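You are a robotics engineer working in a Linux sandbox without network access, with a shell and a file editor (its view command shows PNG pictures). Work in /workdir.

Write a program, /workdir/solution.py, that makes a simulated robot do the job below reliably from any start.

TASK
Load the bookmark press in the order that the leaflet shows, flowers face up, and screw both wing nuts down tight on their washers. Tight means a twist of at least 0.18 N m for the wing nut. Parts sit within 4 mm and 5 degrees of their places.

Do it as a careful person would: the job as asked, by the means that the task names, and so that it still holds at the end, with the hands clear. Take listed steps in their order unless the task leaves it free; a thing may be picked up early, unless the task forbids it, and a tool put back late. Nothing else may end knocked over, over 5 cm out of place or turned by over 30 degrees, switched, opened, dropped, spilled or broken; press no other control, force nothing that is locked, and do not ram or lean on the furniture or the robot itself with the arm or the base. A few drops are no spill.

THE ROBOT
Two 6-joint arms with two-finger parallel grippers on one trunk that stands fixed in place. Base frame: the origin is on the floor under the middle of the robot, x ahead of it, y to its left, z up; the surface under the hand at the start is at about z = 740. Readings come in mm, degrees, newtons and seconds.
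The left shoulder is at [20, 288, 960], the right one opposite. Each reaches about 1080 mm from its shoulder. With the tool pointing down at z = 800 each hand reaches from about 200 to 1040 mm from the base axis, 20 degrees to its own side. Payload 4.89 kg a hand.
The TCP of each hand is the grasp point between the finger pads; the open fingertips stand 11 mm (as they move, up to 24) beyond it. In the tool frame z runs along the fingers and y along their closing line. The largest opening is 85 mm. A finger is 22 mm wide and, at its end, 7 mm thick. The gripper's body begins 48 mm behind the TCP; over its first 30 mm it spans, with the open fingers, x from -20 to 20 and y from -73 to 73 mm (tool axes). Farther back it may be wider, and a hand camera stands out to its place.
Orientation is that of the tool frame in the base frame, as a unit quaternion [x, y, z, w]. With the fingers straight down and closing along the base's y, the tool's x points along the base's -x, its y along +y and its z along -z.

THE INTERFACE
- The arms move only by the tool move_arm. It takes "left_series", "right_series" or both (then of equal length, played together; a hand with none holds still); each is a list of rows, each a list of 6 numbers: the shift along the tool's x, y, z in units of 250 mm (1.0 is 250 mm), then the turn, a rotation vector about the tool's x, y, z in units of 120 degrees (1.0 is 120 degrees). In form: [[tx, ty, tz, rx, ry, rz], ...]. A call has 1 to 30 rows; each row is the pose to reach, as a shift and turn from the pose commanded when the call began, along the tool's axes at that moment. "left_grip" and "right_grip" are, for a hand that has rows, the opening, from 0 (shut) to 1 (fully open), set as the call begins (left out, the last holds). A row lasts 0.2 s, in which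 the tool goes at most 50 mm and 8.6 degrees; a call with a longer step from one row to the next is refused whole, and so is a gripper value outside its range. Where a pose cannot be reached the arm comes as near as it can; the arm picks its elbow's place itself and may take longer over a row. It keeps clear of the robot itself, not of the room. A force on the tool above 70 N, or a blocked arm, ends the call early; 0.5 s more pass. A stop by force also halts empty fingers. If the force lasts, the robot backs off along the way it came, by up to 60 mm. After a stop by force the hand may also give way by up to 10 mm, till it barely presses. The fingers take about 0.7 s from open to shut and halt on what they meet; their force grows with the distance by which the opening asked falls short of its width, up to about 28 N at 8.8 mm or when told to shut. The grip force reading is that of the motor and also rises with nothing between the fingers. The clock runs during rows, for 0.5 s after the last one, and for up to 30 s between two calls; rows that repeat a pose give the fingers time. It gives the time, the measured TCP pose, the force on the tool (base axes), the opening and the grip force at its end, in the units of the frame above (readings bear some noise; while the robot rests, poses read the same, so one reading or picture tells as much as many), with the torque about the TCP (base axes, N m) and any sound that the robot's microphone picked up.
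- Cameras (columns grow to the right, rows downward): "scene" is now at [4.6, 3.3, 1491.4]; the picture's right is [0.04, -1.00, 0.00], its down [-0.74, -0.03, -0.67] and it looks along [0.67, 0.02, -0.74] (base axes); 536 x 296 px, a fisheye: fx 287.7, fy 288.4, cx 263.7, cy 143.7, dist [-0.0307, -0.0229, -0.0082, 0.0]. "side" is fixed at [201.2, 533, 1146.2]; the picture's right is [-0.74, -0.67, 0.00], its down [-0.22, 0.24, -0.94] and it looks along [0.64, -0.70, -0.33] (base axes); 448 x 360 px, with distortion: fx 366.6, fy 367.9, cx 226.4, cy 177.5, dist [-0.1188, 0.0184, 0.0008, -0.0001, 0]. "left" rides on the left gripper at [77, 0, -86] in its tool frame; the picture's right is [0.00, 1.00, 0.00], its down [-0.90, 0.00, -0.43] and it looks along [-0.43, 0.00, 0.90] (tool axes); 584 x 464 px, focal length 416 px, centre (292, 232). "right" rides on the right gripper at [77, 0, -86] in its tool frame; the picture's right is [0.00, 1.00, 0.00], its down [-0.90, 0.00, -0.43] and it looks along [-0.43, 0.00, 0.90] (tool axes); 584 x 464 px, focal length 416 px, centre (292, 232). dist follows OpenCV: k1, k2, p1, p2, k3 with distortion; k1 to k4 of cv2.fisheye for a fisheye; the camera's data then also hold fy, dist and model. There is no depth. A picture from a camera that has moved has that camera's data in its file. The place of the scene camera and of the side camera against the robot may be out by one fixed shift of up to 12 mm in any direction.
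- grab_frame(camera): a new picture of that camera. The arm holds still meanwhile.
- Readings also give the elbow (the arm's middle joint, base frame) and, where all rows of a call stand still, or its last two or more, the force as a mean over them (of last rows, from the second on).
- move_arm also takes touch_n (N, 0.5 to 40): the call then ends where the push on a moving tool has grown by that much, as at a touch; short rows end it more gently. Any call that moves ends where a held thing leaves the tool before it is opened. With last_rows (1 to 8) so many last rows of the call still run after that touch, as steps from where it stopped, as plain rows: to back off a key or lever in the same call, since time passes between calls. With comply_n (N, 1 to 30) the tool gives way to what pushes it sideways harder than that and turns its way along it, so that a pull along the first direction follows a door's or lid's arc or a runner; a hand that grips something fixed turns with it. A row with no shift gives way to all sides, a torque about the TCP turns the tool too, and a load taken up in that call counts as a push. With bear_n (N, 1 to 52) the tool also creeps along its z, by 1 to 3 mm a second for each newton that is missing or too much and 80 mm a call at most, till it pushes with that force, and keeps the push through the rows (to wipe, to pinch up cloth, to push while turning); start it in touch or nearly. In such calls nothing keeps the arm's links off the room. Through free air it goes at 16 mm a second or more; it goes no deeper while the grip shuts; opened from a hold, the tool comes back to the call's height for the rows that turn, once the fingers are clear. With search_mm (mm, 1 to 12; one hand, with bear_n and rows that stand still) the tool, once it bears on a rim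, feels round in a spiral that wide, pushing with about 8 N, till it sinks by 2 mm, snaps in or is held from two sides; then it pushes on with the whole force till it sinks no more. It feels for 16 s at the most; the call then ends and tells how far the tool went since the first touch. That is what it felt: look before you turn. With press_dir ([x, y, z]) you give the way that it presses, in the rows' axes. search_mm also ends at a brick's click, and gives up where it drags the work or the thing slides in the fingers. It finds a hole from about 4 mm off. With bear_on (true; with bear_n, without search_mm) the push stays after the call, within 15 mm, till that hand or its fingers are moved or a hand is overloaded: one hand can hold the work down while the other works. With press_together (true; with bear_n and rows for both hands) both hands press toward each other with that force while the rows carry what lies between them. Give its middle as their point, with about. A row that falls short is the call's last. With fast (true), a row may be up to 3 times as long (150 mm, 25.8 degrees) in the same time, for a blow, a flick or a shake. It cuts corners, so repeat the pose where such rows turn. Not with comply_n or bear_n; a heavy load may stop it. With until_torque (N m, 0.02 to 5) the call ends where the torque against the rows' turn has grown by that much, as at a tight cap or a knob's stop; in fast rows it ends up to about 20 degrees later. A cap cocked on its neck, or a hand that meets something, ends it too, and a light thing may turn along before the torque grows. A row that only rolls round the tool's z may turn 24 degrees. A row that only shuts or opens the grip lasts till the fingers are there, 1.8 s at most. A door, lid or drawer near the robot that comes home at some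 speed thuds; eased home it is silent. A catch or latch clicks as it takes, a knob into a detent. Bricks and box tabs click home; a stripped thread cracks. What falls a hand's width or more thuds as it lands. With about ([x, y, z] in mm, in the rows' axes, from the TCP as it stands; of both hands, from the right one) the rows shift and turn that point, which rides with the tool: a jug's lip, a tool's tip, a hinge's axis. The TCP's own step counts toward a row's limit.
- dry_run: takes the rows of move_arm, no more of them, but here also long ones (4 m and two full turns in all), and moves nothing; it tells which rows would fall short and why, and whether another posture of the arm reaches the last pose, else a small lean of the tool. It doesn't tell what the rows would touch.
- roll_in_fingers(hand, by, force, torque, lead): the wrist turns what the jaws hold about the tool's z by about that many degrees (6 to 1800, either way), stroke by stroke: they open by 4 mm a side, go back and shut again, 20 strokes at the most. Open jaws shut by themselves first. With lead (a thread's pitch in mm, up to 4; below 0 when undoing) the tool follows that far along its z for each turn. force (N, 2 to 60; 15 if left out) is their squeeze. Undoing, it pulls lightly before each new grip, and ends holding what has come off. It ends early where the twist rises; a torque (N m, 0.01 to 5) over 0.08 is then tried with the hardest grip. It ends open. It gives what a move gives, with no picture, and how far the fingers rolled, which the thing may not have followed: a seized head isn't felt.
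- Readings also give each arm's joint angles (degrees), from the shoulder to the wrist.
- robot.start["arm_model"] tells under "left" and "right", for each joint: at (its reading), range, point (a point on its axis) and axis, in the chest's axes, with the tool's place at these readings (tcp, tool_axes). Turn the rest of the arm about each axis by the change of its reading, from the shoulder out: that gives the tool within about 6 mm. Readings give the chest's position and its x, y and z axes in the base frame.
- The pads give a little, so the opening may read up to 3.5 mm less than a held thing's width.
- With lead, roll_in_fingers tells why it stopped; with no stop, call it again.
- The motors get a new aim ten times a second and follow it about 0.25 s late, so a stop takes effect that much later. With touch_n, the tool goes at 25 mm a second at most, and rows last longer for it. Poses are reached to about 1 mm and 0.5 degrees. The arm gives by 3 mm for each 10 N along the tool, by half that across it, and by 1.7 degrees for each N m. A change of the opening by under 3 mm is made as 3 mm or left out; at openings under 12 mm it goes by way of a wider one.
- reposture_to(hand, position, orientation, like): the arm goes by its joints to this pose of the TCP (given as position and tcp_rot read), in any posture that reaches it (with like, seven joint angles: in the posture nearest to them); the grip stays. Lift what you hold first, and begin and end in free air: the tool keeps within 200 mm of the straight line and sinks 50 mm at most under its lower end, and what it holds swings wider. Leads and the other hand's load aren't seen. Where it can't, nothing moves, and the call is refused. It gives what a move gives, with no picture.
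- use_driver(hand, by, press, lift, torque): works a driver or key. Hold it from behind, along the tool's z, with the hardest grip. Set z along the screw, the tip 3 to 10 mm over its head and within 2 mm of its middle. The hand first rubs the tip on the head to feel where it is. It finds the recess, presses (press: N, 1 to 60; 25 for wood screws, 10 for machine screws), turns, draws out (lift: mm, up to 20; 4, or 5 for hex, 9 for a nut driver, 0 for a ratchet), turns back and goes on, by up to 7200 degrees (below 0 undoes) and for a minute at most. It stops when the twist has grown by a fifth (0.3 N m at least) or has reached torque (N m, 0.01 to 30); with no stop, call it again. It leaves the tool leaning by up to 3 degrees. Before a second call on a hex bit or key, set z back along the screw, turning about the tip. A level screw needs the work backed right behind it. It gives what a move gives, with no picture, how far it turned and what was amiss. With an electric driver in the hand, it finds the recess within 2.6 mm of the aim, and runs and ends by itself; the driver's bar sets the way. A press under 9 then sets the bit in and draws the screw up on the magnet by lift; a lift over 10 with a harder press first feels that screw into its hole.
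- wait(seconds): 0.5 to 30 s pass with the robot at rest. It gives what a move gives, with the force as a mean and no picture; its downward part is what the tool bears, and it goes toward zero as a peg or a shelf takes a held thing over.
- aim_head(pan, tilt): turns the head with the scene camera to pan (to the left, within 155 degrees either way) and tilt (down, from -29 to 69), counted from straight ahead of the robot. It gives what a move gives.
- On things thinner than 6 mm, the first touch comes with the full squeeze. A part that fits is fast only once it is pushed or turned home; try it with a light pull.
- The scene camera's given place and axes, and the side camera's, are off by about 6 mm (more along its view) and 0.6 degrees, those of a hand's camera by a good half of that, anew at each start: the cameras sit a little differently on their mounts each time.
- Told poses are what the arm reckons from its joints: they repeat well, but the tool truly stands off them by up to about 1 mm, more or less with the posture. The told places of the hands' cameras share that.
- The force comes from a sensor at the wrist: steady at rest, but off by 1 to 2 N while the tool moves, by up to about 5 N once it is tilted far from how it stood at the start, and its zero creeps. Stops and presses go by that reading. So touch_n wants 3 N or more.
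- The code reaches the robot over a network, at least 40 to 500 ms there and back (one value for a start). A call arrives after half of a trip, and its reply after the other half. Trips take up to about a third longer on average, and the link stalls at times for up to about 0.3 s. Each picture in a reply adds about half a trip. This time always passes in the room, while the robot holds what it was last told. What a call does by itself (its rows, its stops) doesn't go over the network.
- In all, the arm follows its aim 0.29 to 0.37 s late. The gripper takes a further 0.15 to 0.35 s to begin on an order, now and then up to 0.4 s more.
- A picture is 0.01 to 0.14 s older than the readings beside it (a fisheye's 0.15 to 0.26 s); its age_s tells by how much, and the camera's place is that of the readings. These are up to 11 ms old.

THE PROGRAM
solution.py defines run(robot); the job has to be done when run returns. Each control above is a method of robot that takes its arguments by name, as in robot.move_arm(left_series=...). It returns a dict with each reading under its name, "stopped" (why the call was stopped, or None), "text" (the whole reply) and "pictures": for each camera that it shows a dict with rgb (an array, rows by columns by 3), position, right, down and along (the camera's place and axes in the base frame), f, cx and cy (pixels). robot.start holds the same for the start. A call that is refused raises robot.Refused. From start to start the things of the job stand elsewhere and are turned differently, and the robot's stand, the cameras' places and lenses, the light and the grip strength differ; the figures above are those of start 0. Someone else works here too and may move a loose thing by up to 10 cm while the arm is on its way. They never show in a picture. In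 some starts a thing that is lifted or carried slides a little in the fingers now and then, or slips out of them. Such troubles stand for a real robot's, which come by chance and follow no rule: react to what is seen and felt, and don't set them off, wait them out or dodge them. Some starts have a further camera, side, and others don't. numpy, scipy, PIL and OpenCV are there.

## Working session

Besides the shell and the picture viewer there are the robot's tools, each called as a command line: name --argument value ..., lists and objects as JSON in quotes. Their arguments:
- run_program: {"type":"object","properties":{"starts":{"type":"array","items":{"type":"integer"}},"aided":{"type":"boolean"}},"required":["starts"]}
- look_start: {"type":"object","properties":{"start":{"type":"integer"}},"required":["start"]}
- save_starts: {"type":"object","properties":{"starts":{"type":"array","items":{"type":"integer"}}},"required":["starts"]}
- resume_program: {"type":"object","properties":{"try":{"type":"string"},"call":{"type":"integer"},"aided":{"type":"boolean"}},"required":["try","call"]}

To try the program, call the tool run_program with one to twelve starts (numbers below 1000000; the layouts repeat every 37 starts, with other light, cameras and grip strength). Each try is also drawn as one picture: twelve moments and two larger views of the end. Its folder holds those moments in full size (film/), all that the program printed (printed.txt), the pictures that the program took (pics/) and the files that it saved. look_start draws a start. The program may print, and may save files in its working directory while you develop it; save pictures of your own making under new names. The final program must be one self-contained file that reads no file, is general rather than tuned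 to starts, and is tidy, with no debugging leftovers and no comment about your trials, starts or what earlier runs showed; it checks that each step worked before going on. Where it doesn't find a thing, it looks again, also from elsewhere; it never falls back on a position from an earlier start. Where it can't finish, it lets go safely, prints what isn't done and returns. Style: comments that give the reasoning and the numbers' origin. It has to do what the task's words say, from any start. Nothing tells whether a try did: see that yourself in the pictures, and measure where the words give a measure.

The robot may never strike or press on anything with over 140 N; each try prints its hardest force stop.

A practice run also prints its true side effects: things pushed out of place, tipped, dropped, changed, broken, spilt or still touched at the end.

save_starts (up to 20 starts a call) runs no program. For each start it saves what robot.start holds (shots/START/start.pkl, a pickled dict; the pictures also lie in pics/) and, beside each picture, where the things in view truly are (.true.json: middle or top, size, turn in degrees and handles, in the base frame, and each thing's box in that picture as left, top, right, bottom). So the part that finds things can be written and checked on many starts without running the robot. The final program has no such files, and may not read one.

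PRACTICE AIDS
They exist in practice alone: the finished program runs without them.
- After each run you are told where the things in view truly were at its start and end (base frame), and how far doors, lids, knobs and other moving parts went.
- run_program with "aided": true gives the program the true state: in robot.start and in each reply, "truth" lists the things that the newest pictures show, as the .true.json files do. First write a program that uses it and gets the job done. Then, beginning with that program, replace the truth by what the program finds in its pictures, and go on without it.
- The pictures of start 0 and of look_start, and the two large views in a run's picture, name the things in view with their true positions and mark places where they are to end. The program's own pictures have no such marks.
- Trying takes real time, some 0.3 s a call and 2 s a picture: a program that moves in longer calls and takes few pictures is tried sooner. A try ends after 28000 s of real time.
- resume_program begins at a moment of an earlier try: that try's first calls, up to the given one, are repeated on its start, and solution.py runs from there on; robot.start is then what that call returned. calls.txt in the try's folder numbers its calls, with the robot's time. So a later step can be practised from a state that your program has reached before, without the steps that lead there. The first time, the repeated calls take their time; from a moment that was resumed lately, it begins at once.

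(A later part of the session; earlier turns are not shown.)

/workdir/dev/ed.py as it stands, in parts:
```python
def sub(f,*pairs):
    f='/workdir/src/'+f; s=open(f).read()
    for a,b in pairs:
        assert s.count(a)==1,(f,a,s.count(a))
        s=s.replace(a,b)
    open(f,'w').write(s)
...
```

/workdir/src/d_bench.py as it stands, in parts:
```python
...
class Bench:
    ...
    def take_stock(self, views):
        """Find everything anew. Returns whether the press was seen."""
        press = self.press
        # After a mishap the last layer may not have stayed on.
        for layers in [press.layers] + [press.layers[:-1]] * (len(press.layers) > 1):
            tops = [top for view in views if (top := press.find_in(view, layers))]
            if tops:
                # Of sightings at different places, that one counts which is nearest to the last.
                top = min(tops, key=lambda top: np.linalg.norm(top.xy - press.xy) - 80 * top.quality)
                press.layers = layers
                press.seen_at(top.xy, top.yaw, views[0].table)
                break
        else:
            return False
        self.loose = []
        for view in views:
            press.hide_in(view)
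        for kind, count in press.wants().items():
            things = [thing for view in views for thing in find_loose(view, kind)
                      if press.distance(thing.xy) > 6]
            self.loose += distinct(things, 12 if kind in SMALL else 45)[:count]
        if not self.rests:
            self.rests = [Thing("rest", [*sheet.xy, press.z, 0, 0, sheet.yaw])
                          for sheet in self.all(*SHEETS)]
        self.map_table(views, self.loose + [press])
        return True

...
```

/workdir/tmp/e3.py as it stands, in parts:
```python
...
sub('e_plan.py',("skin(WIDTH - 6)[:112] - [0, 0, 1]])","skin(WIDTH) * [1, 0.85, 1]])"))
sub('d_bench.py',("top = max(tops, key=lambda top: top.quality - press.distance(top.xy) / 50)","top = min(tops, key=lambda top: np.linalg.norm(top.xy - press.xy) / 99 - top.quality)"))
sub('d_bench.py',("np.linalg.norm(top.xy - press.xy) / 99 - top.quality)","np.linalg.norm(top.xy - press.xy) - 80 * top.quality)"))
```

```bash
cd /workdir; sed -n 301,600p src/f_job.py
```

```text
            raise Trouble(f"the fallen {kind} wasn't gripped")
        hand.take(slab)
        self.put_back(hand)

    # -- bringing things within reach -------------------------------------------------------------
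    def shift(self, thing, keep_off=(), just_seen=False):
        """Take a small part to where either hand can grip it plainly."""
        grip = (find_grip(self.bench, thing, self.hands)
                or find_grip(self.bench, thing, self.hands, rough=True))
        if grip is None:
            raise Trouble(f"no hand can get at the {thing.kind}")
        spot = choose_spot(self.bench, grip, self.hands, keep_off)
        if just_seen or self.look_at(grip.hand, thing, grip.yaw):
            self.pick(grip)
            self.put_down(grip.hand, spot, grip.hand.table, thing.yaw)

    def plain_grip(self, slab, hand, yaw):
        """The grip of a slab nearest to this yaw, once no small part lies under the fingers."""
        grip = Grip(hand, slab, min(tool_yaws(slab.yaw), key=lambda other: abs(other - yaw)))
        for thing in self.bench.in_the_way(grip.pose(), grip.opening, slab):
            if thing.kind in SMALL:
                self.shift(thing, [slab])
        return grip

    def site_press(self):
        """Set the bare base where both hands can work on it."""
        site, in_the_way = choose_site(self.bench, self.hands)
        debug("site", site.place, [(t.kind, t.xy) for t in in_the_way])
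        for thing in in_the_way:
            self.shift(thing, [site])
        hand = nearest(self.hands, self.press)
        grip = self.plain_grip(self.press, hand, 0)
        end = min((1, -1), key=lambda end: abs(self.press.inward(end) - grip.yaw))
        self.look_at_press(hand, end)
        self.pick(grip)
        turn = min(tool_yaws(site.yaw) - hand.aim[3], key=abs)
        self.put_down(hand, site.xy, hand.table, self.press.yaw + turn)

    def rake(self, slab):
        """Draw a slab nearer with two fingertips behind its far edge. A leant tool reaches 100 mm
        farther than an upright one, but couldn't grip so thin an edge."""
        hand, way = nearest(self.hands, slab), raked(slab, self.hands)
        for thing in self.bench.all(*SMALL):
            met = min(thing.distance(footprint(place.xy, place.yaw)).min() for place in way) < 2
            # One that lies too near the slab to be gripped is pushed along.
            if met and find_grip(self.bench, thing, self.hands, rough=True):
                return self.shift(thing, way)
        yaw = half_turn(slab.yaw + 90)
        opening = 40    # so open, the fingers pass between a rest's battens
        tips = max(slab.z + (-0.7 if on_rest(hand, slab) else 1.0), slab.top - 9)

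        def behind(place, gap):
            for lean in range(0, 45, 2):    # leant farther, the camera would graze the table
                # The fingers' leaning flank meets the slab's upper edge before their tips do.
                beyond = WIDTH / 2 + gap + (slab.top - tips) * np.tan(np.radians(lean))
                pose = edge_pose(place.xy + beyond * unit(yaw), tips, yaw, lean, opening)
                if hand.reaches(pose):
                    return pose
            raise Trouble(f"the {slab.kind} is out of reach")

        start, stroke = behind(slab, 7), [behind(place, 0) for place in way]
        debug("rake", hand.side, slab.kind, slab.place, start, stroke[-1], [t.kind for p in stroke for t in self.bench.in_the_way(p, opening, slab)])
        hand.travel(raised(start, 24), opening=opening, rest=3)
        if hand.feel(start, step=3):
            raise Trouble(f"the fingers met something behind the {slab.kind}")
        hand.go(*stroke, step=5, touch_n=10)
        clear = shifted(hand.aim, 5 * unit(yaw))
        hand.go(clear, raised(clear, 24), step=10, rest=0)
        slab.place = way[-1].place

    # -- loading ----------------------------------------------------------------------------------
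    def load_layer(self, kind):
        """Put a sheet or the top board on the press, or do what has to come before that."""
        press = self.press
        slabs = self.bench.all(kind)
        if not slabs:
            raise Trouble(f"no {kind} is to be seen")
        # Of the cards, the one that is easiest to reach.
        slab = min(slabs, key=lambda slab: nearest(self.hands, slab).distance(slab.xy))
        hand = nearest(self.hands, slab)
        end = press.near_end(hand)
        grip = self.plain_grip(slab, hand, press.inward(end))
        self.look_at_press(hand, end)
        if not self.look_at(hand, slab, grip.yaw):
            return
        if not hand.reaches(raised(grip.pose(), 30)):
            return self.rake(slab)
        self.pick(grip)
        self.thread_slab(hand, end)
        # A sheet is let go of a little high, as the fingertips stand out below it.
        self.lower(hand, press.top + (3.5 if kind in SHEETS else 0.3))
        self.release(hand, WIDTH + 14)
        press.layers.append(kind)

    def thread_slab(self, hand, end):
        """Bring the holes over the studs, the nearer of which shows through its hole, and start
        the slab on them."""
        press, stud = self.press, self.press.stud(end)
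        yaw = hand.load().yaw + press.inward(end) - hand.aim[3]
        yaw = press.yaw + 180 * round((yaw - press.yaw) / 180)
        # It comes in end-on along the line of the studs: should it fall on one, it then tips
        # lengthwise and stays face up, where a sidelong fall would roll it over.
        axis = end * unit(press.yaw)
        beside = shifted(hand.aim, max(LENGTH + 15 - (hand.load().xy - press.xy) @ axis, 0) * axis)
        gate = hand.pose_for(press.xy + (LENGTH + 15) * axis, 0, yaw)
        self.carry(hand, beside, gate)
        hand.go(raised(hand.aim, stud.top + 15 - hand.load().z), rest=0)
        for _ in range(5):
            pose = hand.pose_for(press.xy, stud.top + 5, yaw)
            # Fingers that lose their load shut and so grow longer: they cross the studs higher up.
            hand.travel(pose, height=pose[2] + 6)
            hand.settle(pose)
            view = hand.look()
            if self.check_hold(hand, view) > 1.5:
                continue
            # The arm's own error changes by up to 1.5 mm between the two looks at this stud.
            seen = find_stud(view, stud, 2.4)
            if seen is None or np.linalg.norm(seen - stud.xy) > 2.0:
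                raise Trouble("the stud doesn't show through the hole")
            pose = hand.pose_for(press.xy + seen - stud.xy, stud.top + 5, yaw)
            hand.settle(pose)
            hand.feel(raised(pose, -13))
            # A slab that has come down on a stud's end tilts in the fingers before it is felt.
            slid = self.check_hold(hand, hand.look())
            debug("in", hand.pose[2] - pose[2], slid, hand.force)
            if slid < 2.0 and hand.load().z < stud.top - 4:
                return
        raise Trouble(f"the {hand.held} wouldn't go on the studs")

    def lower(self, hand, z):
        """Slide the held part down the studs. Its rubbing on them may be taken for a touch."""
        pose = raised(hand.aim, z - hand.load().z)
        for _ in range(3):
            if not hand.feel(pose, step=5) or hand.position[2] < pose[2] + 2:
                break
        debug("lower", hand.pose - pose, hand.force)

    def fit(self, kind):
        """Put a washer or a nut on one of the studs that wait for it."""
        press, things = self.press, self.bench.all(kind)
        if not things:
            raise Trouble(f"no {kind} is to be seen")
        ends = [end for end, parts in press.fittings.items() if len(parts) == SMALL.index(kind)]
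        ways = [(grip, end) for hand, end, thing in itertools.product(self.hands, ends, things)
                if hand.distance(press.stud(end).xy) < hand.span
                and (grip := find_grip(self.bench, thing, [hand]))]
        if not ways:
            return self.shift(things[0])
        grip, end = min(ways, key=lambda way: way[0].hand.distance(way[0].thing.xy)
                        + way[0].hand.distance(press.stud(way[1]).xy))
        hand = grip.hand
        if press.revise(self.look_at_press(hand, end), end):
            raise Trouble("the stud doesn't carry what it should")
        if not self.look_at(hand, grip.thing, grip.yaw):
            return
        self.pick(grip)
        self.start_on_stud(hand, end)
        if kind == "washer":
            self.lower(hand, press.top + 1)
            self.release(hand, GRIP_WIDTH[kind] + 12)
        else:
            # The thread takes within a turn, if the nut is pushed lightly meanwhile.
            hand.roll(220, 8, bear_n=6)
            hand.grip(WING_ROOM)
            hand.aim = hand.pose.copy()
            self.release(hand, WING_ROOM)
        press.fittings[end].append(kind)

    def start_on_stud(self, hand, end):
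        """Bring the held washer or nut over the stud's end, and 7 mm down on it."""
        stud = self.press.stud(end)
        # A nut is set on with the wrist wound back for its first turn.
        yaw = hand.load().yaw + (110 - hand.aim[3] if hand.held == "nut" else 0)
        self.carry(hand, hand.pose_for(stud.xy, 0, yaw))
        for _ in range(3):
            hand.go(raised(hand.aim, stud.top + 6 - hand.load().z), rest=2)
            self.check_hold(hand, hand.look())
            pose = hand.pose_for(stud.xy, stud.top + 3, yaw)
            hand.settle(pose, 0.25)
            hand.feel(raised(pose, -10.5), step=1.5)
            debug("start", "-", hand.load().z - stud.top, hand.force)
            if hand.load().z < stud.top - 4:
                return
        raise Trouble(f"the {hand.held} wouldn't go on the stud")

    # -- tightening -------------------------------------------------------------------------------
    def hold_press(self, hand, end):
        """Clamp this end of the press, which would spin at a third of the twist. The hand leans out
        to leave the other one room, and its body stays above a nut at this end."""
        press, away = self.press, end * unit(self.press.yaw)
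        pose = make_pose(press.xy + 70 * away, hand.table + 33, press.inward(end), -25 * away)
        pose[:3] -= tip_length(WIDTH) * axes_of(pose)[:, 2]
        hand.travel(raised(pose, 70), opening=80)
        if hand.feel(pose, step=5) or abs(hand.grip(0) - WIDTH) > 3:
            raise Trouble("the press couldn't be held")

    def tighten(self, end):
        """Screw the nut at this end down in half turns, with the hand of its side."""
        press = self.press
        hand = self.hands[int(press.stud(end).xy[1] < press.xy[1])]
        view = self.look_at_press(hand, end)
        if press.revise(view, end):
            raise Trouble("the stud doesn't carry what it should")
        nut = press.nut(end)
        middle = hand.facing(nut.xy)
        wings = wing_heading(view, press.nut(end, 4).place)[0]
        # The pads are long enough to hold the hub from this one height all its way down.
        pose = make_pose(nut.xy, nut.z + 2.5 + tip_length(GRIP_WIDTH["nut"]),
                         middle + 45 + half_turn(wings - middle - 45))
        hand.travel(raised(pose, 45), opening=WING_ROOM)
        self.hold_press(self.other(hand), -end)
        if hand.feel(pose, step=4):
            raise Trouble("the fingers met something beside the nut")
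        # The thread's pitch is 1 mm and the nut takes it 7 mm above the washer: 14 half turns.
        for stroke in range(20):
            # A light push in the first stroke, in case the thread hasn't taken yet.
            if self.turn_nut(hand, pose, middle - 90, {} if stroke else {"bear_n": 4}):
                break
            hand.roll(-180, 24)
            pose[3] = hand.aim[3]
        else:
            raise Trouble("the nut doesn't come tight")
        height = nut_height(hand.look(), nut)
        debug("seated", height)
        if height > 2.5:
            raise Trouble("the nut has jammed above its washer")
        press.fittings[end].append("tight")
        self.let_go()

    def turn_nut(self, hand, pose, last_yaw, push):
        """One stroke: grip, turn as far as this yaw, let go. Returns whether the nut is tight."""
        zero, twist = hand.torque[2], 0.0
        if hand.grip(0, pose) < 10:
            raise Trouble("the nut wasn't gripped")
        # A turning wrist reads up to 0.12 N m off, so a stop only says when to look closer.
        while (twist < TWIST and hand.aim[3] > last_yaw + 1
               and hand.roll(hand.aim[3] - last_yaw, 12, until_torque=0.2, **push)):
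            # At rest the reading is true. The hub slips in the pads until the wings bear on them;
            # from there the twist rises by 0.1 N m a degree.
            for _ in range(6):
                hand.roll(2.0 if hand.torque[2] - zero < TWIST / 2 else 1.2, 3)
                debug("twist", hand.pose[3], hand.torque[2] - zero)
                if (twist := hand.torque[2] - zero) >= TWIST:
                    break
        debug("stroke", twist, hand.gap, hand.pose, hand.force, hand.torque)
        hand.grip(WING_ROOM)
        return twist >= TWIST

    # -- the whole --------------------------------------------------------------------------------
    def let_go(self):
        """Put back what a hand still holds, open the fingers, and raise both hands."""
        for hand in self.hands:
            if hand.held and hand.grip(0) > GRIP_WIDTH[hand.held] - 5:
                self.put_back(hand)
            elif hand.held:
                self.searches = [(hand, hand.load(), go) for go in range(7)]
            hand.held = None
            if hand.aim[2] < TRAVEL_Z - 1:
                hand.grip(hand.gap + 14)
                hand.move(raised(hand.aim, TRAVEL_Z - hand.aim[2]), step=15)

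    def undone(self):
        """The steps that are still to do, in words."""
        press = self.press
        layers = self.order[len(press.layers):] if self.order else ["all the layers"]
        return [f"put on {kind}" for kind in layers] + [
            words for parts in press.fittings.values()
            for words in ("put on a washer", "put on a wing nut", "tighten it")[len(parts):]]

    def next_step(self):
        """What is to be done now, as a name and a call; None when the job is done."""
        press, fittings = self.press, self.press.fittings
        if not self.surveyed:
            return "look over the table", self.survey
        if self.order is None:
            return "read the leaflet", self.study_leaflet
        if all("tight" in parts for parts in fittings.values()):
            return None
        if not well_sited(self.bench, self.hands):
            return "bring the press within both hands' reach", self.site_press
        if len(press.layers) < len(self.order):
            kind = self.order[len(press.layers)]
            return f"put on layer {len(press.layers)} ({kind})", lambda: self.load_layer(kind)
        if not all(fittings.values()):
            return "put on a washer", lambda: self.fit("washer")
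        for end, parts in fittings.items():
            if parts[-1] == "nut":
                return "tighten a wing nut", lambda: self.tighten(end)
        return "put on a wing nut", lambda: self.fit("nut")
```

```bash
cd /workdir; python - <<'E'
import sys; sys.path.insert(0,'dev')
from ed import *
sub('d_bench.py',("""                top = min(tops, key=lambda top: np.linalg.norm(top.xy - press.xy) - 80 * top.quality)
""","""                top = min(tops, key=lambda top: np.linalg.norm(top.xy - press.xy)
                          - 80 * top.quality)
"""))
E
python dev/final.py; cat dev/mk.sh; dev/mk.sh; wc -l solution.py
```

```text
1938 lines; long: []
used once: ['run'] []
unused in touch_table ['self']
unused in calibrate ['self']
unused in check_hold ['self']
unused in release ['self']
unused in lower ['self']
unused in turn_nut ['self']
undefined: set()
#!/bin/bash
# mk.sh [extra.py] [run call] -> solution.py for development (state of that run at that call, for resume_program)
cd /workdir; cat src/*.py dev/rec.py > solution.py
if [ -n "$2" ]; then python - "$2" "$3" >> solution.py <<'P'
import sys,base64,zlib,pickle
print("import base64,zlib\nSTATE=zlib.decompress(base64.b64decode(%r))"%base64.b64encode(zlib.compress(pickle.load(open(f'runs/{sys.argv[1]}/states.pkl','rb'))[int(sys.argv[2])])))
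P
fi
[ -s "$1" ] && cat $1 >> solution.py; python -m pyflakes solution.py 2>/dev/null | grep -v "STATE\|redefinition"; python -c "import ast;ast.parse(open('/workdir/solution.py').read())"
2016 solution.py
```

run_program --starts '[137,138,139,140,141,142,143,144,145,147,112]'

```text
start 137: the program ran to its end; ended at 1450 s after 613 calls; force stops 0; side effects: none; picture: runs/033_start137/film.png
truly, at the start (base frame, mm): press base middle [838.0, -72.0, 781.0], turned -99.0 degrees; white blotter middle [849.0, 161.0, 751.0], turned -87.0 degrees; cover card middle [934.0, 165.0, 751.0], turned -89.0 degrees; pink blotter middle [658.0, -290.0, 751.0], turned -94.0 degrees; cover card middle [743.0, -294.0, 751.0], turned -92.0 degrees; blue blotter middle [827.0, -299.0, 751.0], turned -92.0 degrees; cover card middle [912.0, -304.0, 751.0], turned -94.0 degrees; green blotter middle [679.0, 154.0, 751.0], turned -89.0 degrees; cover card middle [764.0, 158.0, 751.0], turned -87.0 degrees; top board middle [937.0, -63.0, 747.0], turned -81.0 degrees; thick washer middle [725.0, -4.0, 743.0], turned -151.0 degrees; thick washer middle [726.0, -119.0, 743.0], turned 17.0 degrees; wing nut middle [642.0, -16.0, 749.0], turned 46.0 degrees; wing nut middle [671.0, -85.0, 749.0], turned 94.0 degrees; batten rest middle [811.0, 160.0, 744.0], turned -88.0 degrees; batten rest middle [790.0, -297.0, 744.0], turned -93.0 degrees
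truly, at the end (base frame, mm): press base middle [770.0, -50.0, 781.0], turned -81.0 degrees; white blotter middle [771.0, -50.0, 758.0], turned -81.0 degrees; cover card middle [770.0, -52.0, 786.0], turned -80.0 degrees; pink blotter middle [771.0, -50.0, 766.0], turned -81.0 degrees; cover card middle [770.0, -50.0, 762.0], turned -81.0 degrees; blue blotter middle [770.0, -51.0, 774.0], turned -80.0 degrees; cover card middle [770.0, -51.0, 778.0], turned -80.0 degrees; green blotter middle [770.0, -51.0, 782.0], turned -80.0 degrees; cover card middle [770.0, -51.0, 770.0], turned -80.0 degrees; top board middle [770.0, -51.0, 794.0], turned -80.0 degrees; thick washer middle [782.0, -122.0, 804.0], turned -149.0 degrees; thick washer middle [758.0, 22.0, 804.0], turned 10.0 degrees; wing nut middle [758.0, 22.0, 817.0], turned 112.0 degrees; wing nut middle [782.0, -122.0, 817.0], turned -52.0 degrees; viola seed tin middle [758.0, -550.0, 748.0], turned -82.0 degrees; green mailer left inner wall middle [748.0, -669.0, 741.0], turned to 0.0 degrees (shut 90.0, open 0.0)
truly, parts that move: green mailer left inner wall turns from 90 (shut) to 0 (open) degrees: 0 at the start, 0 to 0 on the way, 0 at the end
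The leaflet's order: base, white, card, pink, card, blue, card, green, card, board
The job is done.
end board {1: ['washer', 'nut', 'tight'], -1: ['washer', 'nut', 'tight']}

start 138: the program ran to its end; ended at 1428 s after 604 calls; force stops 0; side effects: none; picture: runs/033_start138/film.png
truly, at the start (base frame, mm): press base middle [843.0, -103.0, 781.0], turned 101.0 degrees; white blotter middle [854.0, 108.0, 751.0], turned -93.0 degrees; cover card middle [939.0, 101.0, 751.0], turned -95.0 degrees; pink blotter middle [659.0, -399.0, 751.0], turned -91.0 degrees; cover card middle [744.0, -399.0, 751.0], turned -89.0 degrees; blue blotter middle [829.0, -399.0, 751.0], turned -89.0 degrees; cover card middle [914.0, -399.0, 751.0], turned -91.0 degrees; green blotter middle [685.0, 121.0, 751.0], turned -95.0 degrees; cover card middle [769.0, 114.0, 751.0], turned -93.0 degrees; top board middle [947.0, -204.0, 747.0], turned -93.0 degrees; thick washer middle [667.0, -23.0, 743.0], turned -66.0 degrees; thick washer middle [880.0, -246.0, 743.0], turned -80.0 degrees; wing nut middle [705.0, -101.0, 749.0], turned -40.0 degrees; wing nut middle [738.0, -193.0, 749.0], turned 6.0 degrees; batten rest middle [817.0, 110.0, 744.0], turned -94.0 degrees; viola seed tin middle [758.0, -600.0, 748.0], turned -82.0 degrees
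truly, at the end (base frame, mm): press base middle [793.0, -91.0, 781.0], turned 110.0 degrees; white blotter middle [792.0, -90.0, 758.0], turned -70.0 degrees; cover card middle [793.0, -91.0, 786.0], turned -70.0 degrees; pink blotter middle [792.0, -91.0, 766.0], turned -70.0 degrees; cover card middle [792.0, -91.0, 762.0], turned -70.0 degrees; blue blotter middle [792.0, -90.0, 774.0], turned -70.0 degrees; cover card middle [792.0, -90.0, 778.0], turned -70.0 degrees; green blotter middle [792.0, -90.0, 782.0], turned -70.0 degrees; cover card middle [792.0, -90.0, 770.0], turned -70.0 degrees; top board middle [792.0, -91.0, 794.0], turned -70.0 degrees; thick washer middle [819.0, -160.0, 804.0], turned -89.0 degrees; thick washer middle [768.0, -22.0, 804.0], turned -92.0 degrees; wing nut middle [768.0, -22.0, 817.0], turned 114.0 degrees; wing nut middle [818.0, -159.0, 817.0], turned 120.0 degrees; viola seed tin middle [758.0, -600.0, 748.0], turned -82.0 degrees; batten rest middle [791.0, -399.0, 744.0], turned -90.0 degrees
The leaflet's order: base, white, card, pink, card, blue, card, green, card, board
The job is done.
end board {1: ['washer', 'nut', 'tight'], -1: ['washer', 'nut', 'tight']}

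start 139: the program ran to its end; ended at 1599 s after 722 calls; force stops 0; side effects: none; picture: runs/033_start139/film.png
truly, at the start (base frame, mm): press base middle [833.0, -98.0, 781.0], turned -89.0 degrees; white blotter middle [843.0, 155.0, 751.0], turned -89.0 degrees; cover card middle [928.0, 155.0, 751.0], turned -91.0 degrees; pink blotter middle [666.0, -330.0, 751.0], turned -93.0 degrees; cover card middle [751.0, -332.0, 751.0], turned -91.0 degrees; blue blotter middle [836.0, -335.0, 751.0], turned -91.0 degrees; cover card middle [921.0, -338.0, 751.0], turned -93.0 degrees; green blotter middle [673.0, 155.0, 751.0], turned -91.0 degrees; cover card middle [758.0, 155.0, 751.0], turned -89.0 degrees; top board middle [914.0, -39.0, 747.0], turned -87.0 degrees; thick washer middle [640.0, -73.0, 743.0], turned 27.0 degrees; thick washer middle [759.0, -155.0, 743.0], turned -48.0 degrees; wing nut middle [609.0, 132.0, 749.0], turned -71.0 degrees; wing nut middle [687.0, -16.0, 749.0], turned 121.0 degrees; batten rest middle [806.0, 155.0, 744.0], turned -90.0 degrees; batten rest middle [799.0, -334.0, 744.0], turned -92.0 degrees
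truly, at the end (base frame, mm): press base middle [703.0, -98.0, 781.0], turned -91.0 degrees; white blotter middle [703.0, -98.0, 758.0], turned -91.0 degrees; cover card middle [702.0, -100.0, 786.0], turned -91.0 degrees; pink blotter middle [702.0, -99.0, 766.0], turned -91.0 degrees; cover card middle [703.0, -98.0, 762.0], turned -91.0 degrees; blue blotter middle [702.0, -98.0, 774.0], turned -91.0 degrees; cover card middle [702.0, -99.0, 778.0], turned -91.0 degrees; green blotter middle [702.0, -99.0, 782.0], turned -91.0 degrees; cover card middle [702.0, -100.0, 770.0], turned -91.0 degrees; top board middle [702.0, -99.0, 795.0], turned -91.0 degrees; thick washer middle [702.0, -172.0, 804.0], turned 26.0 degrees; thick washer middle [704.0, -26.0, 804.0], turned -68.0 degrees; wing nut middle [704.0, -25.0, 817.0], turned 160.0 degrees; wing nut middle [701.0, -171.0, 817.0], turned -5.0 degrees; viola seed tin middle [758.0, -550.0, 748.0], turned -82.0 degrees; batten rest middle [806.0, 155.0, 744.0], turned -90.0 degrees
The leaflet's order: base, white, card, pink, card, blue, card, green, card, board
While trying to put on layer 2 (card): stopped in row 4 (right hand): the held thing left the tool; the commanded pose is now the measured one
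While trying to put on layer 4 (card): stopped in row 5 (left hand): the held thing left the tool; the commanded pose is now the measured one
The job is done.
end board {1: ['washer', 'nut', 'tight'], -1: ['washer', 'nut', 'tight']}

start 140: the program ran to its end; ended at 1279 s after 626 calls; force stops 0; side effects: none; picture: runs/033_start140/film.png
truly, at the start (base frame, mm): press base middle [885.0, -78.0, 781.0], turned -103.0 degrees; white blotter middle [881.0, 169.0, 751.0], turned -91.0 degrees; cover card middle [966.0, 167.0, 751.0], turned -93.0 degrees; pink blotter middle [721.0, -297.0, 751.0], turned -100.0 degrees; cover card middle [805.0, -311.0, 751.0], turned -98.0 degrees; blue blotter middle [889.0, -324.0, 751.0], turned -98.0 degrees; cover card middle [973.0, -337.0, 751.0], turned -100.0 degrees; green blotter middle [711.0, 174.0, 751.0], turned -93.0 degrees; cover card middle [796.0, 171.0, 751.0], turned -91.0 degrees; top board middle [977.0, -97.0, 747.0], turned -93.0 degrees; thick washer middle [714.0, -164.0, 743.0], turned -47.0 degrees; thick washer middle [767.0, -172.0, 743.0], turned 74.0 degrees; wing nut middle [769.0, 42.0, 749.0], turned -20.0 degrees; wing nut middle [874.0, 50.0, 749.0], turned -156.0 degrees; batten rest middle [843.0, 170.0, 744.0], turned -92.0 degrees
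truly, at the end (base frame, mm): press base middle [780.0, -45.0, 781.0], turned -91.0 degrees; white blotter middle [781.0, -45.0, 758.0], turned -91.0 degrees; cover card middle [781.0, -44.0, 786.0], turned -91.0 degrees; pink blotter middle [780.0, -44.0, 766.0], turned -91.0 degrees; cover card middle [779.0, -44.0, 762.0], turned -91.0 degrees; blue blotter middle [781.0, -44.0, 774.0], turned -91.0 degrees; cover card middle [781.0, -44.0, 778.0], turned -91.0 degrees; green blotter middle [781.0, -44.0, 782.0], turned -91.0 degrees; cover card middle [781.0, -44.0, 770.0], turned -91.0 degrees; top board middle [781.0, -44.0, 795.0], turned -91.0 degrees; thick washer middle [780.0, -117.0, 804.0], turned -47.0 degrees; thick washer middle [781.0, 29.0, 804.0], turned 76.0 degrees; wing nut middle [782.0, 28.0, 817.0], turned 174.0 degrees; wing nut middle [779.0, -118.0, 817.0], turned -48.0 degrees; viola seed tin middle [808.0, -550.0, 748.0], turned -82.0 degrees; batten rest middle [843.0, 170.0, 744.0], turned -92.0 degrees
truly, parts that move: green mailer left front ear turns from 90 (shut) to 0 (open) degrees: -0 at the start, -0 to -0 on the way, -0 at the end
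The leaflet's order: base, white, card, pink, card, blue, card, green, card, board
The job is done.
end board {1: ['washer', 'nut', 'tight'], -1: ['washer', 'nut', 'tight']}

start 141: the program ran to its end; ended at 1816 s after 970 calls; force stops 0; side effects: none; picture: runs/033_start141/film.png
truly, at the start (base frame, mm): press base middle [804.0, -130.0, 781.0], turned -97.0 degrees; white blotter middle [844.0, 111.0, 751.0], turned -89.0 degrees; cover card middle [929.0, 111.0, 751.0], turned -91.0 degrees; pink blotter middle [773.0, -369.0, 751.0], turned -95.0 degrees; cover card middle [858.0, -375.0, 751.0], turned -93.0 degrees; blue blotter middle [943.0, -380.0, 751.0], turned -93.0 degrees; cover card middle [1027.0, -385.0, 751.0], turned -95.0 degrees; green blotter middle [674.0, 109.0, 751.0], turned -91.0 degrees; cover card middle [759.0, 110.0, 751.0], turned -89.0 degrees; top board middle [893.0, -148.0, 747.0], turned 94.0 degrees; thick washer middle [643.0, -351.0, 743.0], turned 171.0 degrees; thick washer middle [654.0, -96.0, 743.0], turned 117.0 degrees; wing nut middle [708.0, -54.0, 749.0], turned -13.0 degrees; wing nut middle [731.0, -177.0, 749.0], turned 96.0 degrees; batten rest middle [806.0, 110.0, 744.0], turned -90.0 degrees; viola seed tin middle [758.0, -600.0, 748.0], turned -82.0 degrees
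truly, at the end (base frame, mm): press base middle [651.0, -212.0, 781.0], turned -88.0 degrees; white blotter middle [651.0, -212.0, 758.0], turned -89.0 degrees; cover card middle [651.0, -213.0, 778.0], turned -88.0 degrees; pink blotter middle [651.0, -211.0, 766.0], turned -88.0 degrees; cover card middle [651.0, -212.0, 770.0], turned -88.0 degrees; blue blotter middle [651.0, -212.0, 774.0], turned -88.0 degrees; cover card middle [651.0, -212.0, 786.0], turned -88.0 degrees; green blotter middle [651.0, -213.0, 782.0], turned -88.0 degrees; cover card middle [652.0, -212.0, 762.0], turned -89.0 degrees; top board middle [651.0, -213.0, 795.0], turned 91.0 degrees; thick washer middle [653.0, -285.0, 805.0], turned 166.0 degrees; thick washer middle [650.0, -140.0, 805.0], turned 114.0 degrees; wing nut middle [649.0, -140.0, 817.0], turned 152.0 degrees; wing nut middle [653.0, -285.0, 817.0], turned 7.0 degrees; viola seed tin middle [758.0, -600.0, 748.0], turned -82.0 degrees; batten rest middle [806.0, 110.0, 744.0], turned -90.0 degrees
The leaflet's order: base, white, card, pink, card, blue, card, green, card, board
While trying to put on layer 3 (pink): the pink wouldn't go on the studs
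While trying to put on layer 3 (pink): stopped in row 9 (right hand): the held thing left the tool; the commanded pose is now the measured one
While trying to put on layer 4 (card): the card doesn't sit in the fingers as it should
While trying to put on layer 6 (card): stopped in row 8 (left hand): the held thing left the tool; the commanded pose is now the measured one
While trying to put on a wing nut: the fingers met something beside the nut
While trying to put on a wing nut: stopped in row 8 (right hand): the held thing left the tool; the commanded pose is now the measured one
The job is done.
end board {1: ['washer', 'nut', 'tight'], -1: ['washer', 'nut', 'tight']}

start 142: the program ran to its end; ended at 1379 s after 645 calls; force stops 0; side effects: none; picture: runs/033_start142/film.png
truly, at the start (base frame, mm): press base middle [768.0, -170.0, 781.0], turned -3.0 degrees; white blotter middle [839.0, 120.0, 751.0], turned -90.0 degrees; cover card middle [923.0, 118.0, 751.0], turned -92.0 degrees; pink blotter middle [719.0, -398.0, 751.0], turned -90.0 degrees; cover card middle [804.0, -396.0, 751.0], turned -88.0 degrees; blue blotter middle [889.0, -395.0, 751.0], turned -88.0 degrees; cover card middle [974.0, -393.0, 751.0], turned -90.0 degrees; green blotter middle [669.0, 124.0, 751.0], turned -92.0 degrees; cover card middle [754.0, 122.0, 751.0], turned -90.0 degrees; top board middle [928.0, -192.0, 747.0], turned -90.0 degrees; thick washer middle [763.0, -60.0, 743.0], turned 148.0 degrees; thick washer middle [806.0, -233.0, 743.0], turned -104.0 degrees; wing nut middle [714.0, -246.0, 749.0], turned 109.0 degrees; wing nut middle [646.0, -103.0, 749.0], turned 68.0 degrees; batten rest middle [801.0, 121.0, 744.0],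 turned -91.0 degrees; viola seed tin middle [758.0, -600.0, 748.0], turned -82.0 degrees
truly, at the end (base frame, mm): press base middle [728.0, -175.0, 781.0], turned -92.0 degrees; white blotter middle [728.0, -175.0, 758.0], turned -92.0 degrees; cover card middle [728.0, -176.0, 786.0], turned -91.0 degrees; pink blotter middle [728.0, -175.0, 766.0], turned -92.0 degrees; cover card middle [728.0, -175.0, 762.0], turned -92.0 degrees; blue blotter middle [728.0, -175.0, 774.0], turned -91.0 degrees; cover card middle [728.0, -175.0, 778.0], turned -91.0 degrees; green blotter middle [728.0, -176.0, 782.0], turned -91.0 degrees; cover card middle [728.0, -176.0, 770.0], turned -91.0 degrees; top board middle [728.0, -176.0, 795.0], turned -91.0 degrees; thick washer middle [730.0, -103.0, 804.0], turned 106.0 degrees; thick washer middle [727.0, -248.0, 804.0], turned -101.0 degrees; wing nut middle [730.0, -102.0, 817.0], turned -15.0 degrees; wing nut middle [726.0, -248.0, 817.0], turned 175.0 degrees; viola seed tin middle [758.0, -600.0, 748.0], turned -82.0 degrees; batten rest middle [801.0, 121.0, 744.0], turned -91.0 degrees
truly, parts that move: green mailer left inner wall turns from 90 (shut) to 0 (open) degrees: 0 at the start, 0 to 0 on the way, 0 at the end
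The leaflet's order: base, white, card, pink, card, blue, card, green, card, board
While trying to put on a wing nut: the nut has been moved
The job is done.
end board {1: ['washer', 'nut', 'tight'], -1: ['washer', 'nut', 'tight']}

start 143: the program ran to its end; ended at 1241 s after 613 calls; force stops 0; side effects: none; picture: runs/033_start143/film.png
truly, at the start (base frame, mm): press base middle [848.0, -149.0, 781.0], turned -83.0 degrees; white blotter middle [822.0, 87.0, 751.0], turned -89.0 degrees; cover card middle [907.0, 87.0, 751.0], turned -91.0 degrees; pink blotter middle [668.0, -401.0, 751.0], turned -96.0 degrees; cover card middle [753.0, -408.0, 751.0], turned -94.0 degrees; blue blotter middle [837.0, -415.0, 751.0], turned -94.0 degrees; cover card middle [922.0, -422.0, 751.0], turned -96.0 degrees; green blotter middle [652.0, 86.0, 751.0], turned -91.0 degrees; cover card middle [737.0, 87.0, 751.0], turned -89.0 degrees; top board middle [942.0, -131.0, 747.0], turned -89.0 degrees; thick washer middle [758.0, -50.0, 743.0], turned 81.0 degrees; thick washer middle [777.0, -145.0, 743.0], turned -76.0 degrees; wing nut middle [758.0, -253.0, 749.0], turned 13.0 degrees; wing nut middle [646.0, -65.0, 749.0], turned -101.0 degrees; batten rest middle [784.0, 87.0, 744.0], turned -90.0 degrees; batten rest middle [800.0, -412.0, 744.0], turned -95.0 degrees
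truly, at the end (base frame, mm): press base middle [702.0, -151.0, 781.0], turned -111.0 degrees; white blotter middle [702.0, -151.0, 758.0], turned -111.0 degrees; cover card middle [702.0, -152.0, 786.0], turned -111.0 degrees; pink blotter middle [703.0, -151.0, 766.0], turned -110.0 degrees; cover card middle [703.0, -151.0, 762.0], turned -110.0 degrees; blue blotter middle [702.0, -151.0, 774.0], turned -111.0 degrees; cover card middle [702.0, -150.0, 778.0], turned -111.0 degrees; green blotter middle [702.0, -151.0, 782.0], turned -111.0 degrees; cover card middle [702.0, -151.0, 770.0], turned -111.0 degrees; top board middle [702.0, -151.0, 795.0], turned -111.0 degrees; thick washer middle [728.0, -83.0, 804.0], turned 77.0 degrees; thick washer middle [676.0, -220.0, 805.0], turned -71.0 degrees; wing nut middle [728.0, -83.0, 817.0], turned 158.0 degrees; wing nut middle [676.0, -219.0, 817.0], turned 33.0 degrees; viola seed tin middle [758.0, -600.0, 748.0], turned -82.0 degrees; batten rest middle [800.0, -412.0, 744.0], turned -95.0 degrees
The leaflet's order: base, white, card, pink, card, blue, card, green, card, board
The job is done.
end board {1: ['washer', 'nut', 'tight'], -1: ['washer', 'nut', 'tight']}

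start 144: the program ran to its end; ended at 1043 s after 542 calls; force stops 0; side effects: none; picture: runs/033_start144/film.png
truly, at the start (base frame, mm): press base middle [831.0, -112.0, 781.0], turned -86.0 degrees; white blotter middle [843.0, 105.0, 751.0], turned -89.0 degrees; cover card middle [928.0, 105.0, 751.0], turned -91.0 degrees; pink blotter middle [663.0, -371.0, 751.0], turned -81.0 degrees; cover card middle [747.0, -357.0, 751.0], turned -79.0 degrees; blue blotter middle [831.0, -343.0, 751.0], turned -79.0 degrees; cover card middle [915.0, -328.0, 751.0], turned -81.0 degrees; green blotter middle [673.0, 105.0, 751.0], turned -91.0 degrees; cover card middle [758.0, 105.0, 751.0], turned -89.0 degrees; top board middle [933.0, -130.0, 747.0], turned -90.0 degrees; thick washer middle [918.0, -12.0, 743.0], turned 51.0 degrees; thick washer middle [680.0, -23.0, 743.0], turned 137.0 degrees; wing nut middle [680.0, -182.0, 749.0], turned -4.0 degrees; wing nut middle [721.0, -112.0, 749.0], turned -54.0 degrees; batten rest middle [794.0, -349.0, 744.0], turned -80.0 degrees; batten rest middle [806.0, 105.0, 744.0], turned -90.0 degrees
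truly, at the end (base frame, mm): press base middle [795.0, -99.0, 781.0], turned -90.0 degrees; white blotter middle [794.0, -100.0, 758.0], turned -90.0 degrees; cover card middle [799.0, -98.0, 803.0], turned -90.0 degrees; pink blotter middle [795.0, -100.0, 766.0], turned -90.0 degrees; cover card middle [796.0, -100.0, 762.0], turned -90.0 degrees; blue blotter middle [794.0, -101.0, 774.0], turned -90.0 degrees; cover card middle [790.0, -102.0, 803.0], turned -90.0 degrees; green blotter middle [673.0, 105.0, 751.0], turned -91.0 degrees; cover card middle [794.0, -100.0, 770.0], turned -90.0 degrees; top board middle [933.0, -130.0, 747.0], turned -90.0 degrees; thick washer middle [918.0, -12.0, 743.0], turned 51.0 degrees; thick washer middle [680.0, -23.0, 743.0], turned 137.0 degrees; wing nut middle [680.0, -182.0, 749.0], turned -4.0 degrees; wing nut middle [702.0, -113.0, 749.0], turned -54.0 degrees; viola seed tin middle [758.0, -600.0, 748.0], turned -82.0 degrees; batten rest middle [794.0, -349.0, 744.0], turned -80.0 degrees
The leaflet's order: base, white, card, pink, card, blue, card, green, card, board
While trying to put on layer 6 (card): stopped in row 8 (right hand): the held thing left the tool; the commanded pose is now the measured one
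While trying to look over the table: the fallen card can't be got at
While trying to look over the table: the fallen card can't be got at
While trying to look over the table: the fallen card can't be got at
While trying to look over the table: the fallen card can't be got at
While trying to look over the table: the fallen card can't be got at
While trying to look over the table: the right arm fell short of its pose
While trying to look over the table: the right arm fell short of its pose
While trying to put on layer 6 (card): stopped in row 4 (left hand): the held thing left the tool; the commanded pose is now the measured one
While trying to look over the table: the fallen card can't be got at
While trying to look over the table: the fallen card can't be got at
While trying to look over the table: the fallen card can't be got at
While trying to look over the table: the fallen card can't be got at
While trying to look over the table: the left arm fell short of its pose
While trying to look over the table: the left arm fell short of its pose
While trying to look over the table: the left arm fell short of its pose
While trying to look over the table: the press wasn't seen
While trying to look over the table: the press wasn't seen
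Not done: put on card, put on green, put on card, put on board, put on a washer, put on a wing nut, tighten it, put on a washer, put on a wing nut, tighten it
end blue {1: [], -1: []}

start 145: the program ran to its end; ended at 1317 s after 609 calls; force stops 0; side effects: none; picture: runs/033_start145/film.png
truly, at the start (base frame, mm): press base middle [751.0, -80.0, 781.0], turned 8.0 degrees; white blotter middle [858.0, 116.0, 751.0], turned -87.0 degrees; cover card middle [943.0, 119.0, 751.0], turned -89.0 degrees; pink blotter middle [689.0, -342.0, 751.0], turned -113.0 degrees; cover card middle [768.0, -374.0, 751.0], turned -111.0 degrees; blue blotter middle [847.0, -405.0, 751.0], turned -111.0 degrees; cover card middle [926.0, -437.0, 751.0], turned -113.0 degrees; green blotter middle [688.0, 110.0, 751.0], turned -89.0 degrees; cover card middle [773.0, 113.0, 751.0], turned -87.0 degrees; top board middle [938.0, -159.0, 747.0], turned -111.0 degrees; thick washer middle [712.0, -9.0, 743.0], turned 93.0 degrees; thick washer middle [640.0, -196.0, 743.0], turned 9.0 degrees; wing nut middle [830.0, -239.0, 749.0], turned -21.0 degrees; wing nut middle [754.0, -205.0, 749.0], turned -48.0 degrees; batten rest middle [812.0, -391.0, 744.0], turned -112.0 degrees; viola seed tin middle [758.0, -600.0, 748.0], turned -82.0 degrees
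truly, at the end (base frame, mm): press base middle [769.0, -91.0, 781.0], turned 88.0 degrees; white blotter middle [770.0, -90.0, 758.0], turned -91.0 degrees; cover card middle [769.0, -92.0, 786.0], turned -91.0 degrees; pink blotter middle [769.0, -91.0, 766.0], turned -92.0 degrees; cover card middle [769.0, -91.0, 762.0], turned -92.0 degrees; blue blotter middle [769.0, -91.0, 774.0], turned -91.0 degrees; cover card middle [769.0, -91.0, 778.0], turned -91.0 degrees; green blotter middle [769.0, -91.0, 782.0], turned -91.0 degrees; cover card middle [769.0, -92.0, 770.0], turned -91.0 degrees; top board middle [769.0, -91.0, 795.0], turned -91.0 degrees; thick washer middle [771.0, -17.0, 805.0], turned 99.0 degrees; thick washer middle [768.0, -164.0, 805.0], turned -51.0 degrees; wing nut middle [771.0, -18.0, 817.0], turned -166.0 degrees; wing nut middle [767.0, -164.0, 817.0], turned -146.0 degrees; viola seed tin middle [758.0, -600.0, 748.0], turned -82.0 degrees; batten rest middle [812.0, -391.0, 744.0], turned -112.0 degrees
The leaflet's order: base, white, card, pink, card, blue, card, green, card, board
The job is done.
end board {1: ['washer', 'nut', 'tight'], -1: ['washer', 'nut', 'tight']}

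start 147: the program ran to its end; ended at 1853 s after 935 calls; force stops 0; side effects: none; picture: runs/033_start147/film.png
truly, at the start (base frame, mm): press base middle [798.0, -190.0, 781.0], turned -120.0 degrees; white blotter middle [828.0, 22.0, 751.0], turned -89.0 degrees; cover card middle [913.0, 21.0, 751.0], turned -91.0 degrees; pink blotter middle [668.0, -507.0, 751.0], turned -79.0 degrees; cover card middle [751.0, -490.0, 751.0], turned -77.0 degrees; blue blotter middle [834.0, -472.0, 751.0], turned -77.0 degrees; cover card middle [917.0, -454.0, 751.0], turned -79.0 degrees; green blotter middle [658.0, 22.0, 751.0], turned -91.0 degrees; cover card middle [743.0, 22.0, 751.0], turned -89.0 degrees; top board middle [915.0, -224.0, 747.0], turned -90.0 degrees; thick washer middle [647.0, -172.0, 743.0], turned 173.0 degrees; thick washer middle [669.0, -327.0, 743.0], turned 56.0 degrees; wing nut middle [684.0, -124.0, 749.0], turned 172.0 degrees; wing nut middle [656.0, -236.0, 749.0], turned -48.0 degrees; batten rest middle [797.0, -480.0, 744.0], turned -78.0 degrees; viola seed tin middle [758.0, -700.0, 748.0], turned -82.0 degrees
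truly, at the end (base frame, mm): press base middle [720.0, -182.0, 781.0], turned -69.0 degrees; white blotter middle [720.0, -182.0, 758.0], turned -69.0 degrees; cover card middle [913.0, 21.0, 751.0], turned -91.0 degrees; pink blotter middle [721.0, -181.0, 766.0], turned -69.0 degrees; cover card middle [720.0, -182.0, 762.0], turned -69.0 degrees; blue blotter middle [734.0, -121.0, 763.0], turned -69.0 degrees; cover card middle [917.0, -454.0, 751.0], turned -79.0 degrees; green blotter middle [658.0, 22.0, 751.0], turned -91.0 degrees; cover card middle [720.0, -183.0, 770.0], turned -69.0 degrees; top board middle [915.0, -224.0, 747.0], turned -90.0 degrees; thick washer middle [647.0, -172.0, 743.0], turned 173.0 degrees; thick washer middle [669.0, -327.0, 743.0], turned 56.0 degrees; wing nut middle [630.0, -266.0, 749.0], turned 172.0 degrees; wing nut middle [656.0, -236.0, 749.0], turned -48.0 degrees; batten rest middle [797.0, -480.0, 744.0], turned -78.0 degrees; viola seed tin middle [758.0, -700.0, 748.0], turned -82.0 degrees
The leaflet's order: base, white, card, pink, card, blue, card, green, card, board
While trying to put on layer 5 (blue): stopped in row 13 (right hand): the held thing left the tool; the commanded pose is now the measured one
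While trying to look over the table: the fallen blue can't be got at
While trying to look over the table: the fallen blue can't be got at
While trying to look over the table: the fallen blue can't be got at
While trying to look over the table: the fallen blue can't be got at
While trying to look over the table: the fallen blue can't be got at
While trying to look over the table: the fallen blue can't be got at
While trying to look over the table: the right arm fell short of its pose
While trying to look over the table: the press wasn't seen
While trying to look over the table: the press wasn't seen
While trying to look over the table: the press wasn't seen
While trying to look over the table: the press wasn't seen
While trying to look over the table: the press wasn't seen
While trying to look over the table: the press wasn't seen
While trying to look over the table: the press wasn't seen
While trying to look over the table: the press wasn't seen
While trying to look over the table: the press wasn't seen
While trying to look over the table: the press wasn't seen
While trying to look over the table: the press wasn't seen
While trying to look over the table: the press wasn't seen
Not done: put on blue, put on card, put on green, put on card, put on board, put on a washer, put on a wing nut, tighten it, put on a washer, put on a wing nut, tighten it
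end card {1: [], -1: []}

start 112: the program ran to its end; ended at 1532 s after 713 calls; force stops 0; side effects: none; picture: runs/033_start112/film.png
truly, at the start (base frame, mm): press base middle [801.0, -132.0, 781.0], turned -83.0 degrees; white blotter middle [898.0, 107.0, 751.0], turned -88.0 degrees; cover card middle [983.0, 109.0, 751.0], turned -90.0 degrees; pink blotter middle [694.0, -345.0, 751.0], turned -110.0 degrees; cover card middle [774.0, -373.0, 751.0], turned -108.0 degrees; blue blotter middle [855.0, -401.0, 751.0], turned -108.0 degrees; cover card middle [935.0, -428.0, 751.0], turned -110.0 degrees; green blotter middle [728.0, 102.0, 751.0], turned -90.0 degrees; cover card middle [813.0, 104.0, 751.0], turned -88.0 degrees; top board middle [946.0, -121.0, 747.0], turned -92.0 degrees; thick washer middle [710.0, -214.0, 743.0], turned -152.0 degrees; thick washer middle [732.0, -86.0, 743.0], turned -167.0 degrees; wing nut middle [653.0, 6.0, 749.0], turned 75.0 degrees; wing nut middle [653.0, -50.0, 749.0], turned -109.0 degrees; viola seed tin middle [758.0, -600.0, 748.0], turned -82.0 degrees; batten rest middle [819.0, -388.0, 744.0], turned -109.0 degrees
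truly, at the end (base frame, mm): press base middle [786.0, -102.0, 781.0], turned -91.0 degrees; white blotter middle [786.0, -102.0, 758.0], turned -91.0 degrees; cover card middle [786.0, -103.0, 786.0], turned -90.0 degrees; pink blotter middle [786.0, -102.0, 766.0], turned -91.0 degrees; cover card middle [786.0, -102.0, 762.0], turned -91.0 degrees; blue blotter middle [786.0, -102.0, 774.0], turned -90.0 degrees; cover card middle [786.0, -102.0, 778.0], turned -90.0 degrees; green blotter middle [786.0, -103.0, 782.0], turned -90.0 degrees; cover card middle [786.0, -102.0, 770.0], turned -90.0 degrees; top board middle [786.0, -103.0, 795.0], turned -91.0 degrees; thick washer middle [785.0, -175.0, 804.0], turned -153.0 degrees; thick washer middle [787.0, -30.0, 804.0], turned -164.0 degrees; wing nut middle [787.0, -29.0, 817.0], turned 153.0 degrees; wing nut middle [785.0, -175.0, 817.0], turned -3.0 degrees; viola seed tin middle [758.0, -600.0, 748.0], turned -82.0 degrees; batten rest middle [819.0, -388.0, 744.0], turned -109.0 degrees
The leaflet's order: base, white, card, pink, card, blue, card, green, card, board
While trying to put on layer 6 (card): stopped in row 5 (right hand): the held thing left the tool; the commanded pose is now the measured one
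While trying to put on a wing nut: stopped in row 5 (right hand): the held thing left the tool; the commanded pose is now the measured one
The job is done.
end board {1: ['washer', 'nut', 'tight'], -1: ['washer', 'nut', 'tight']}
```

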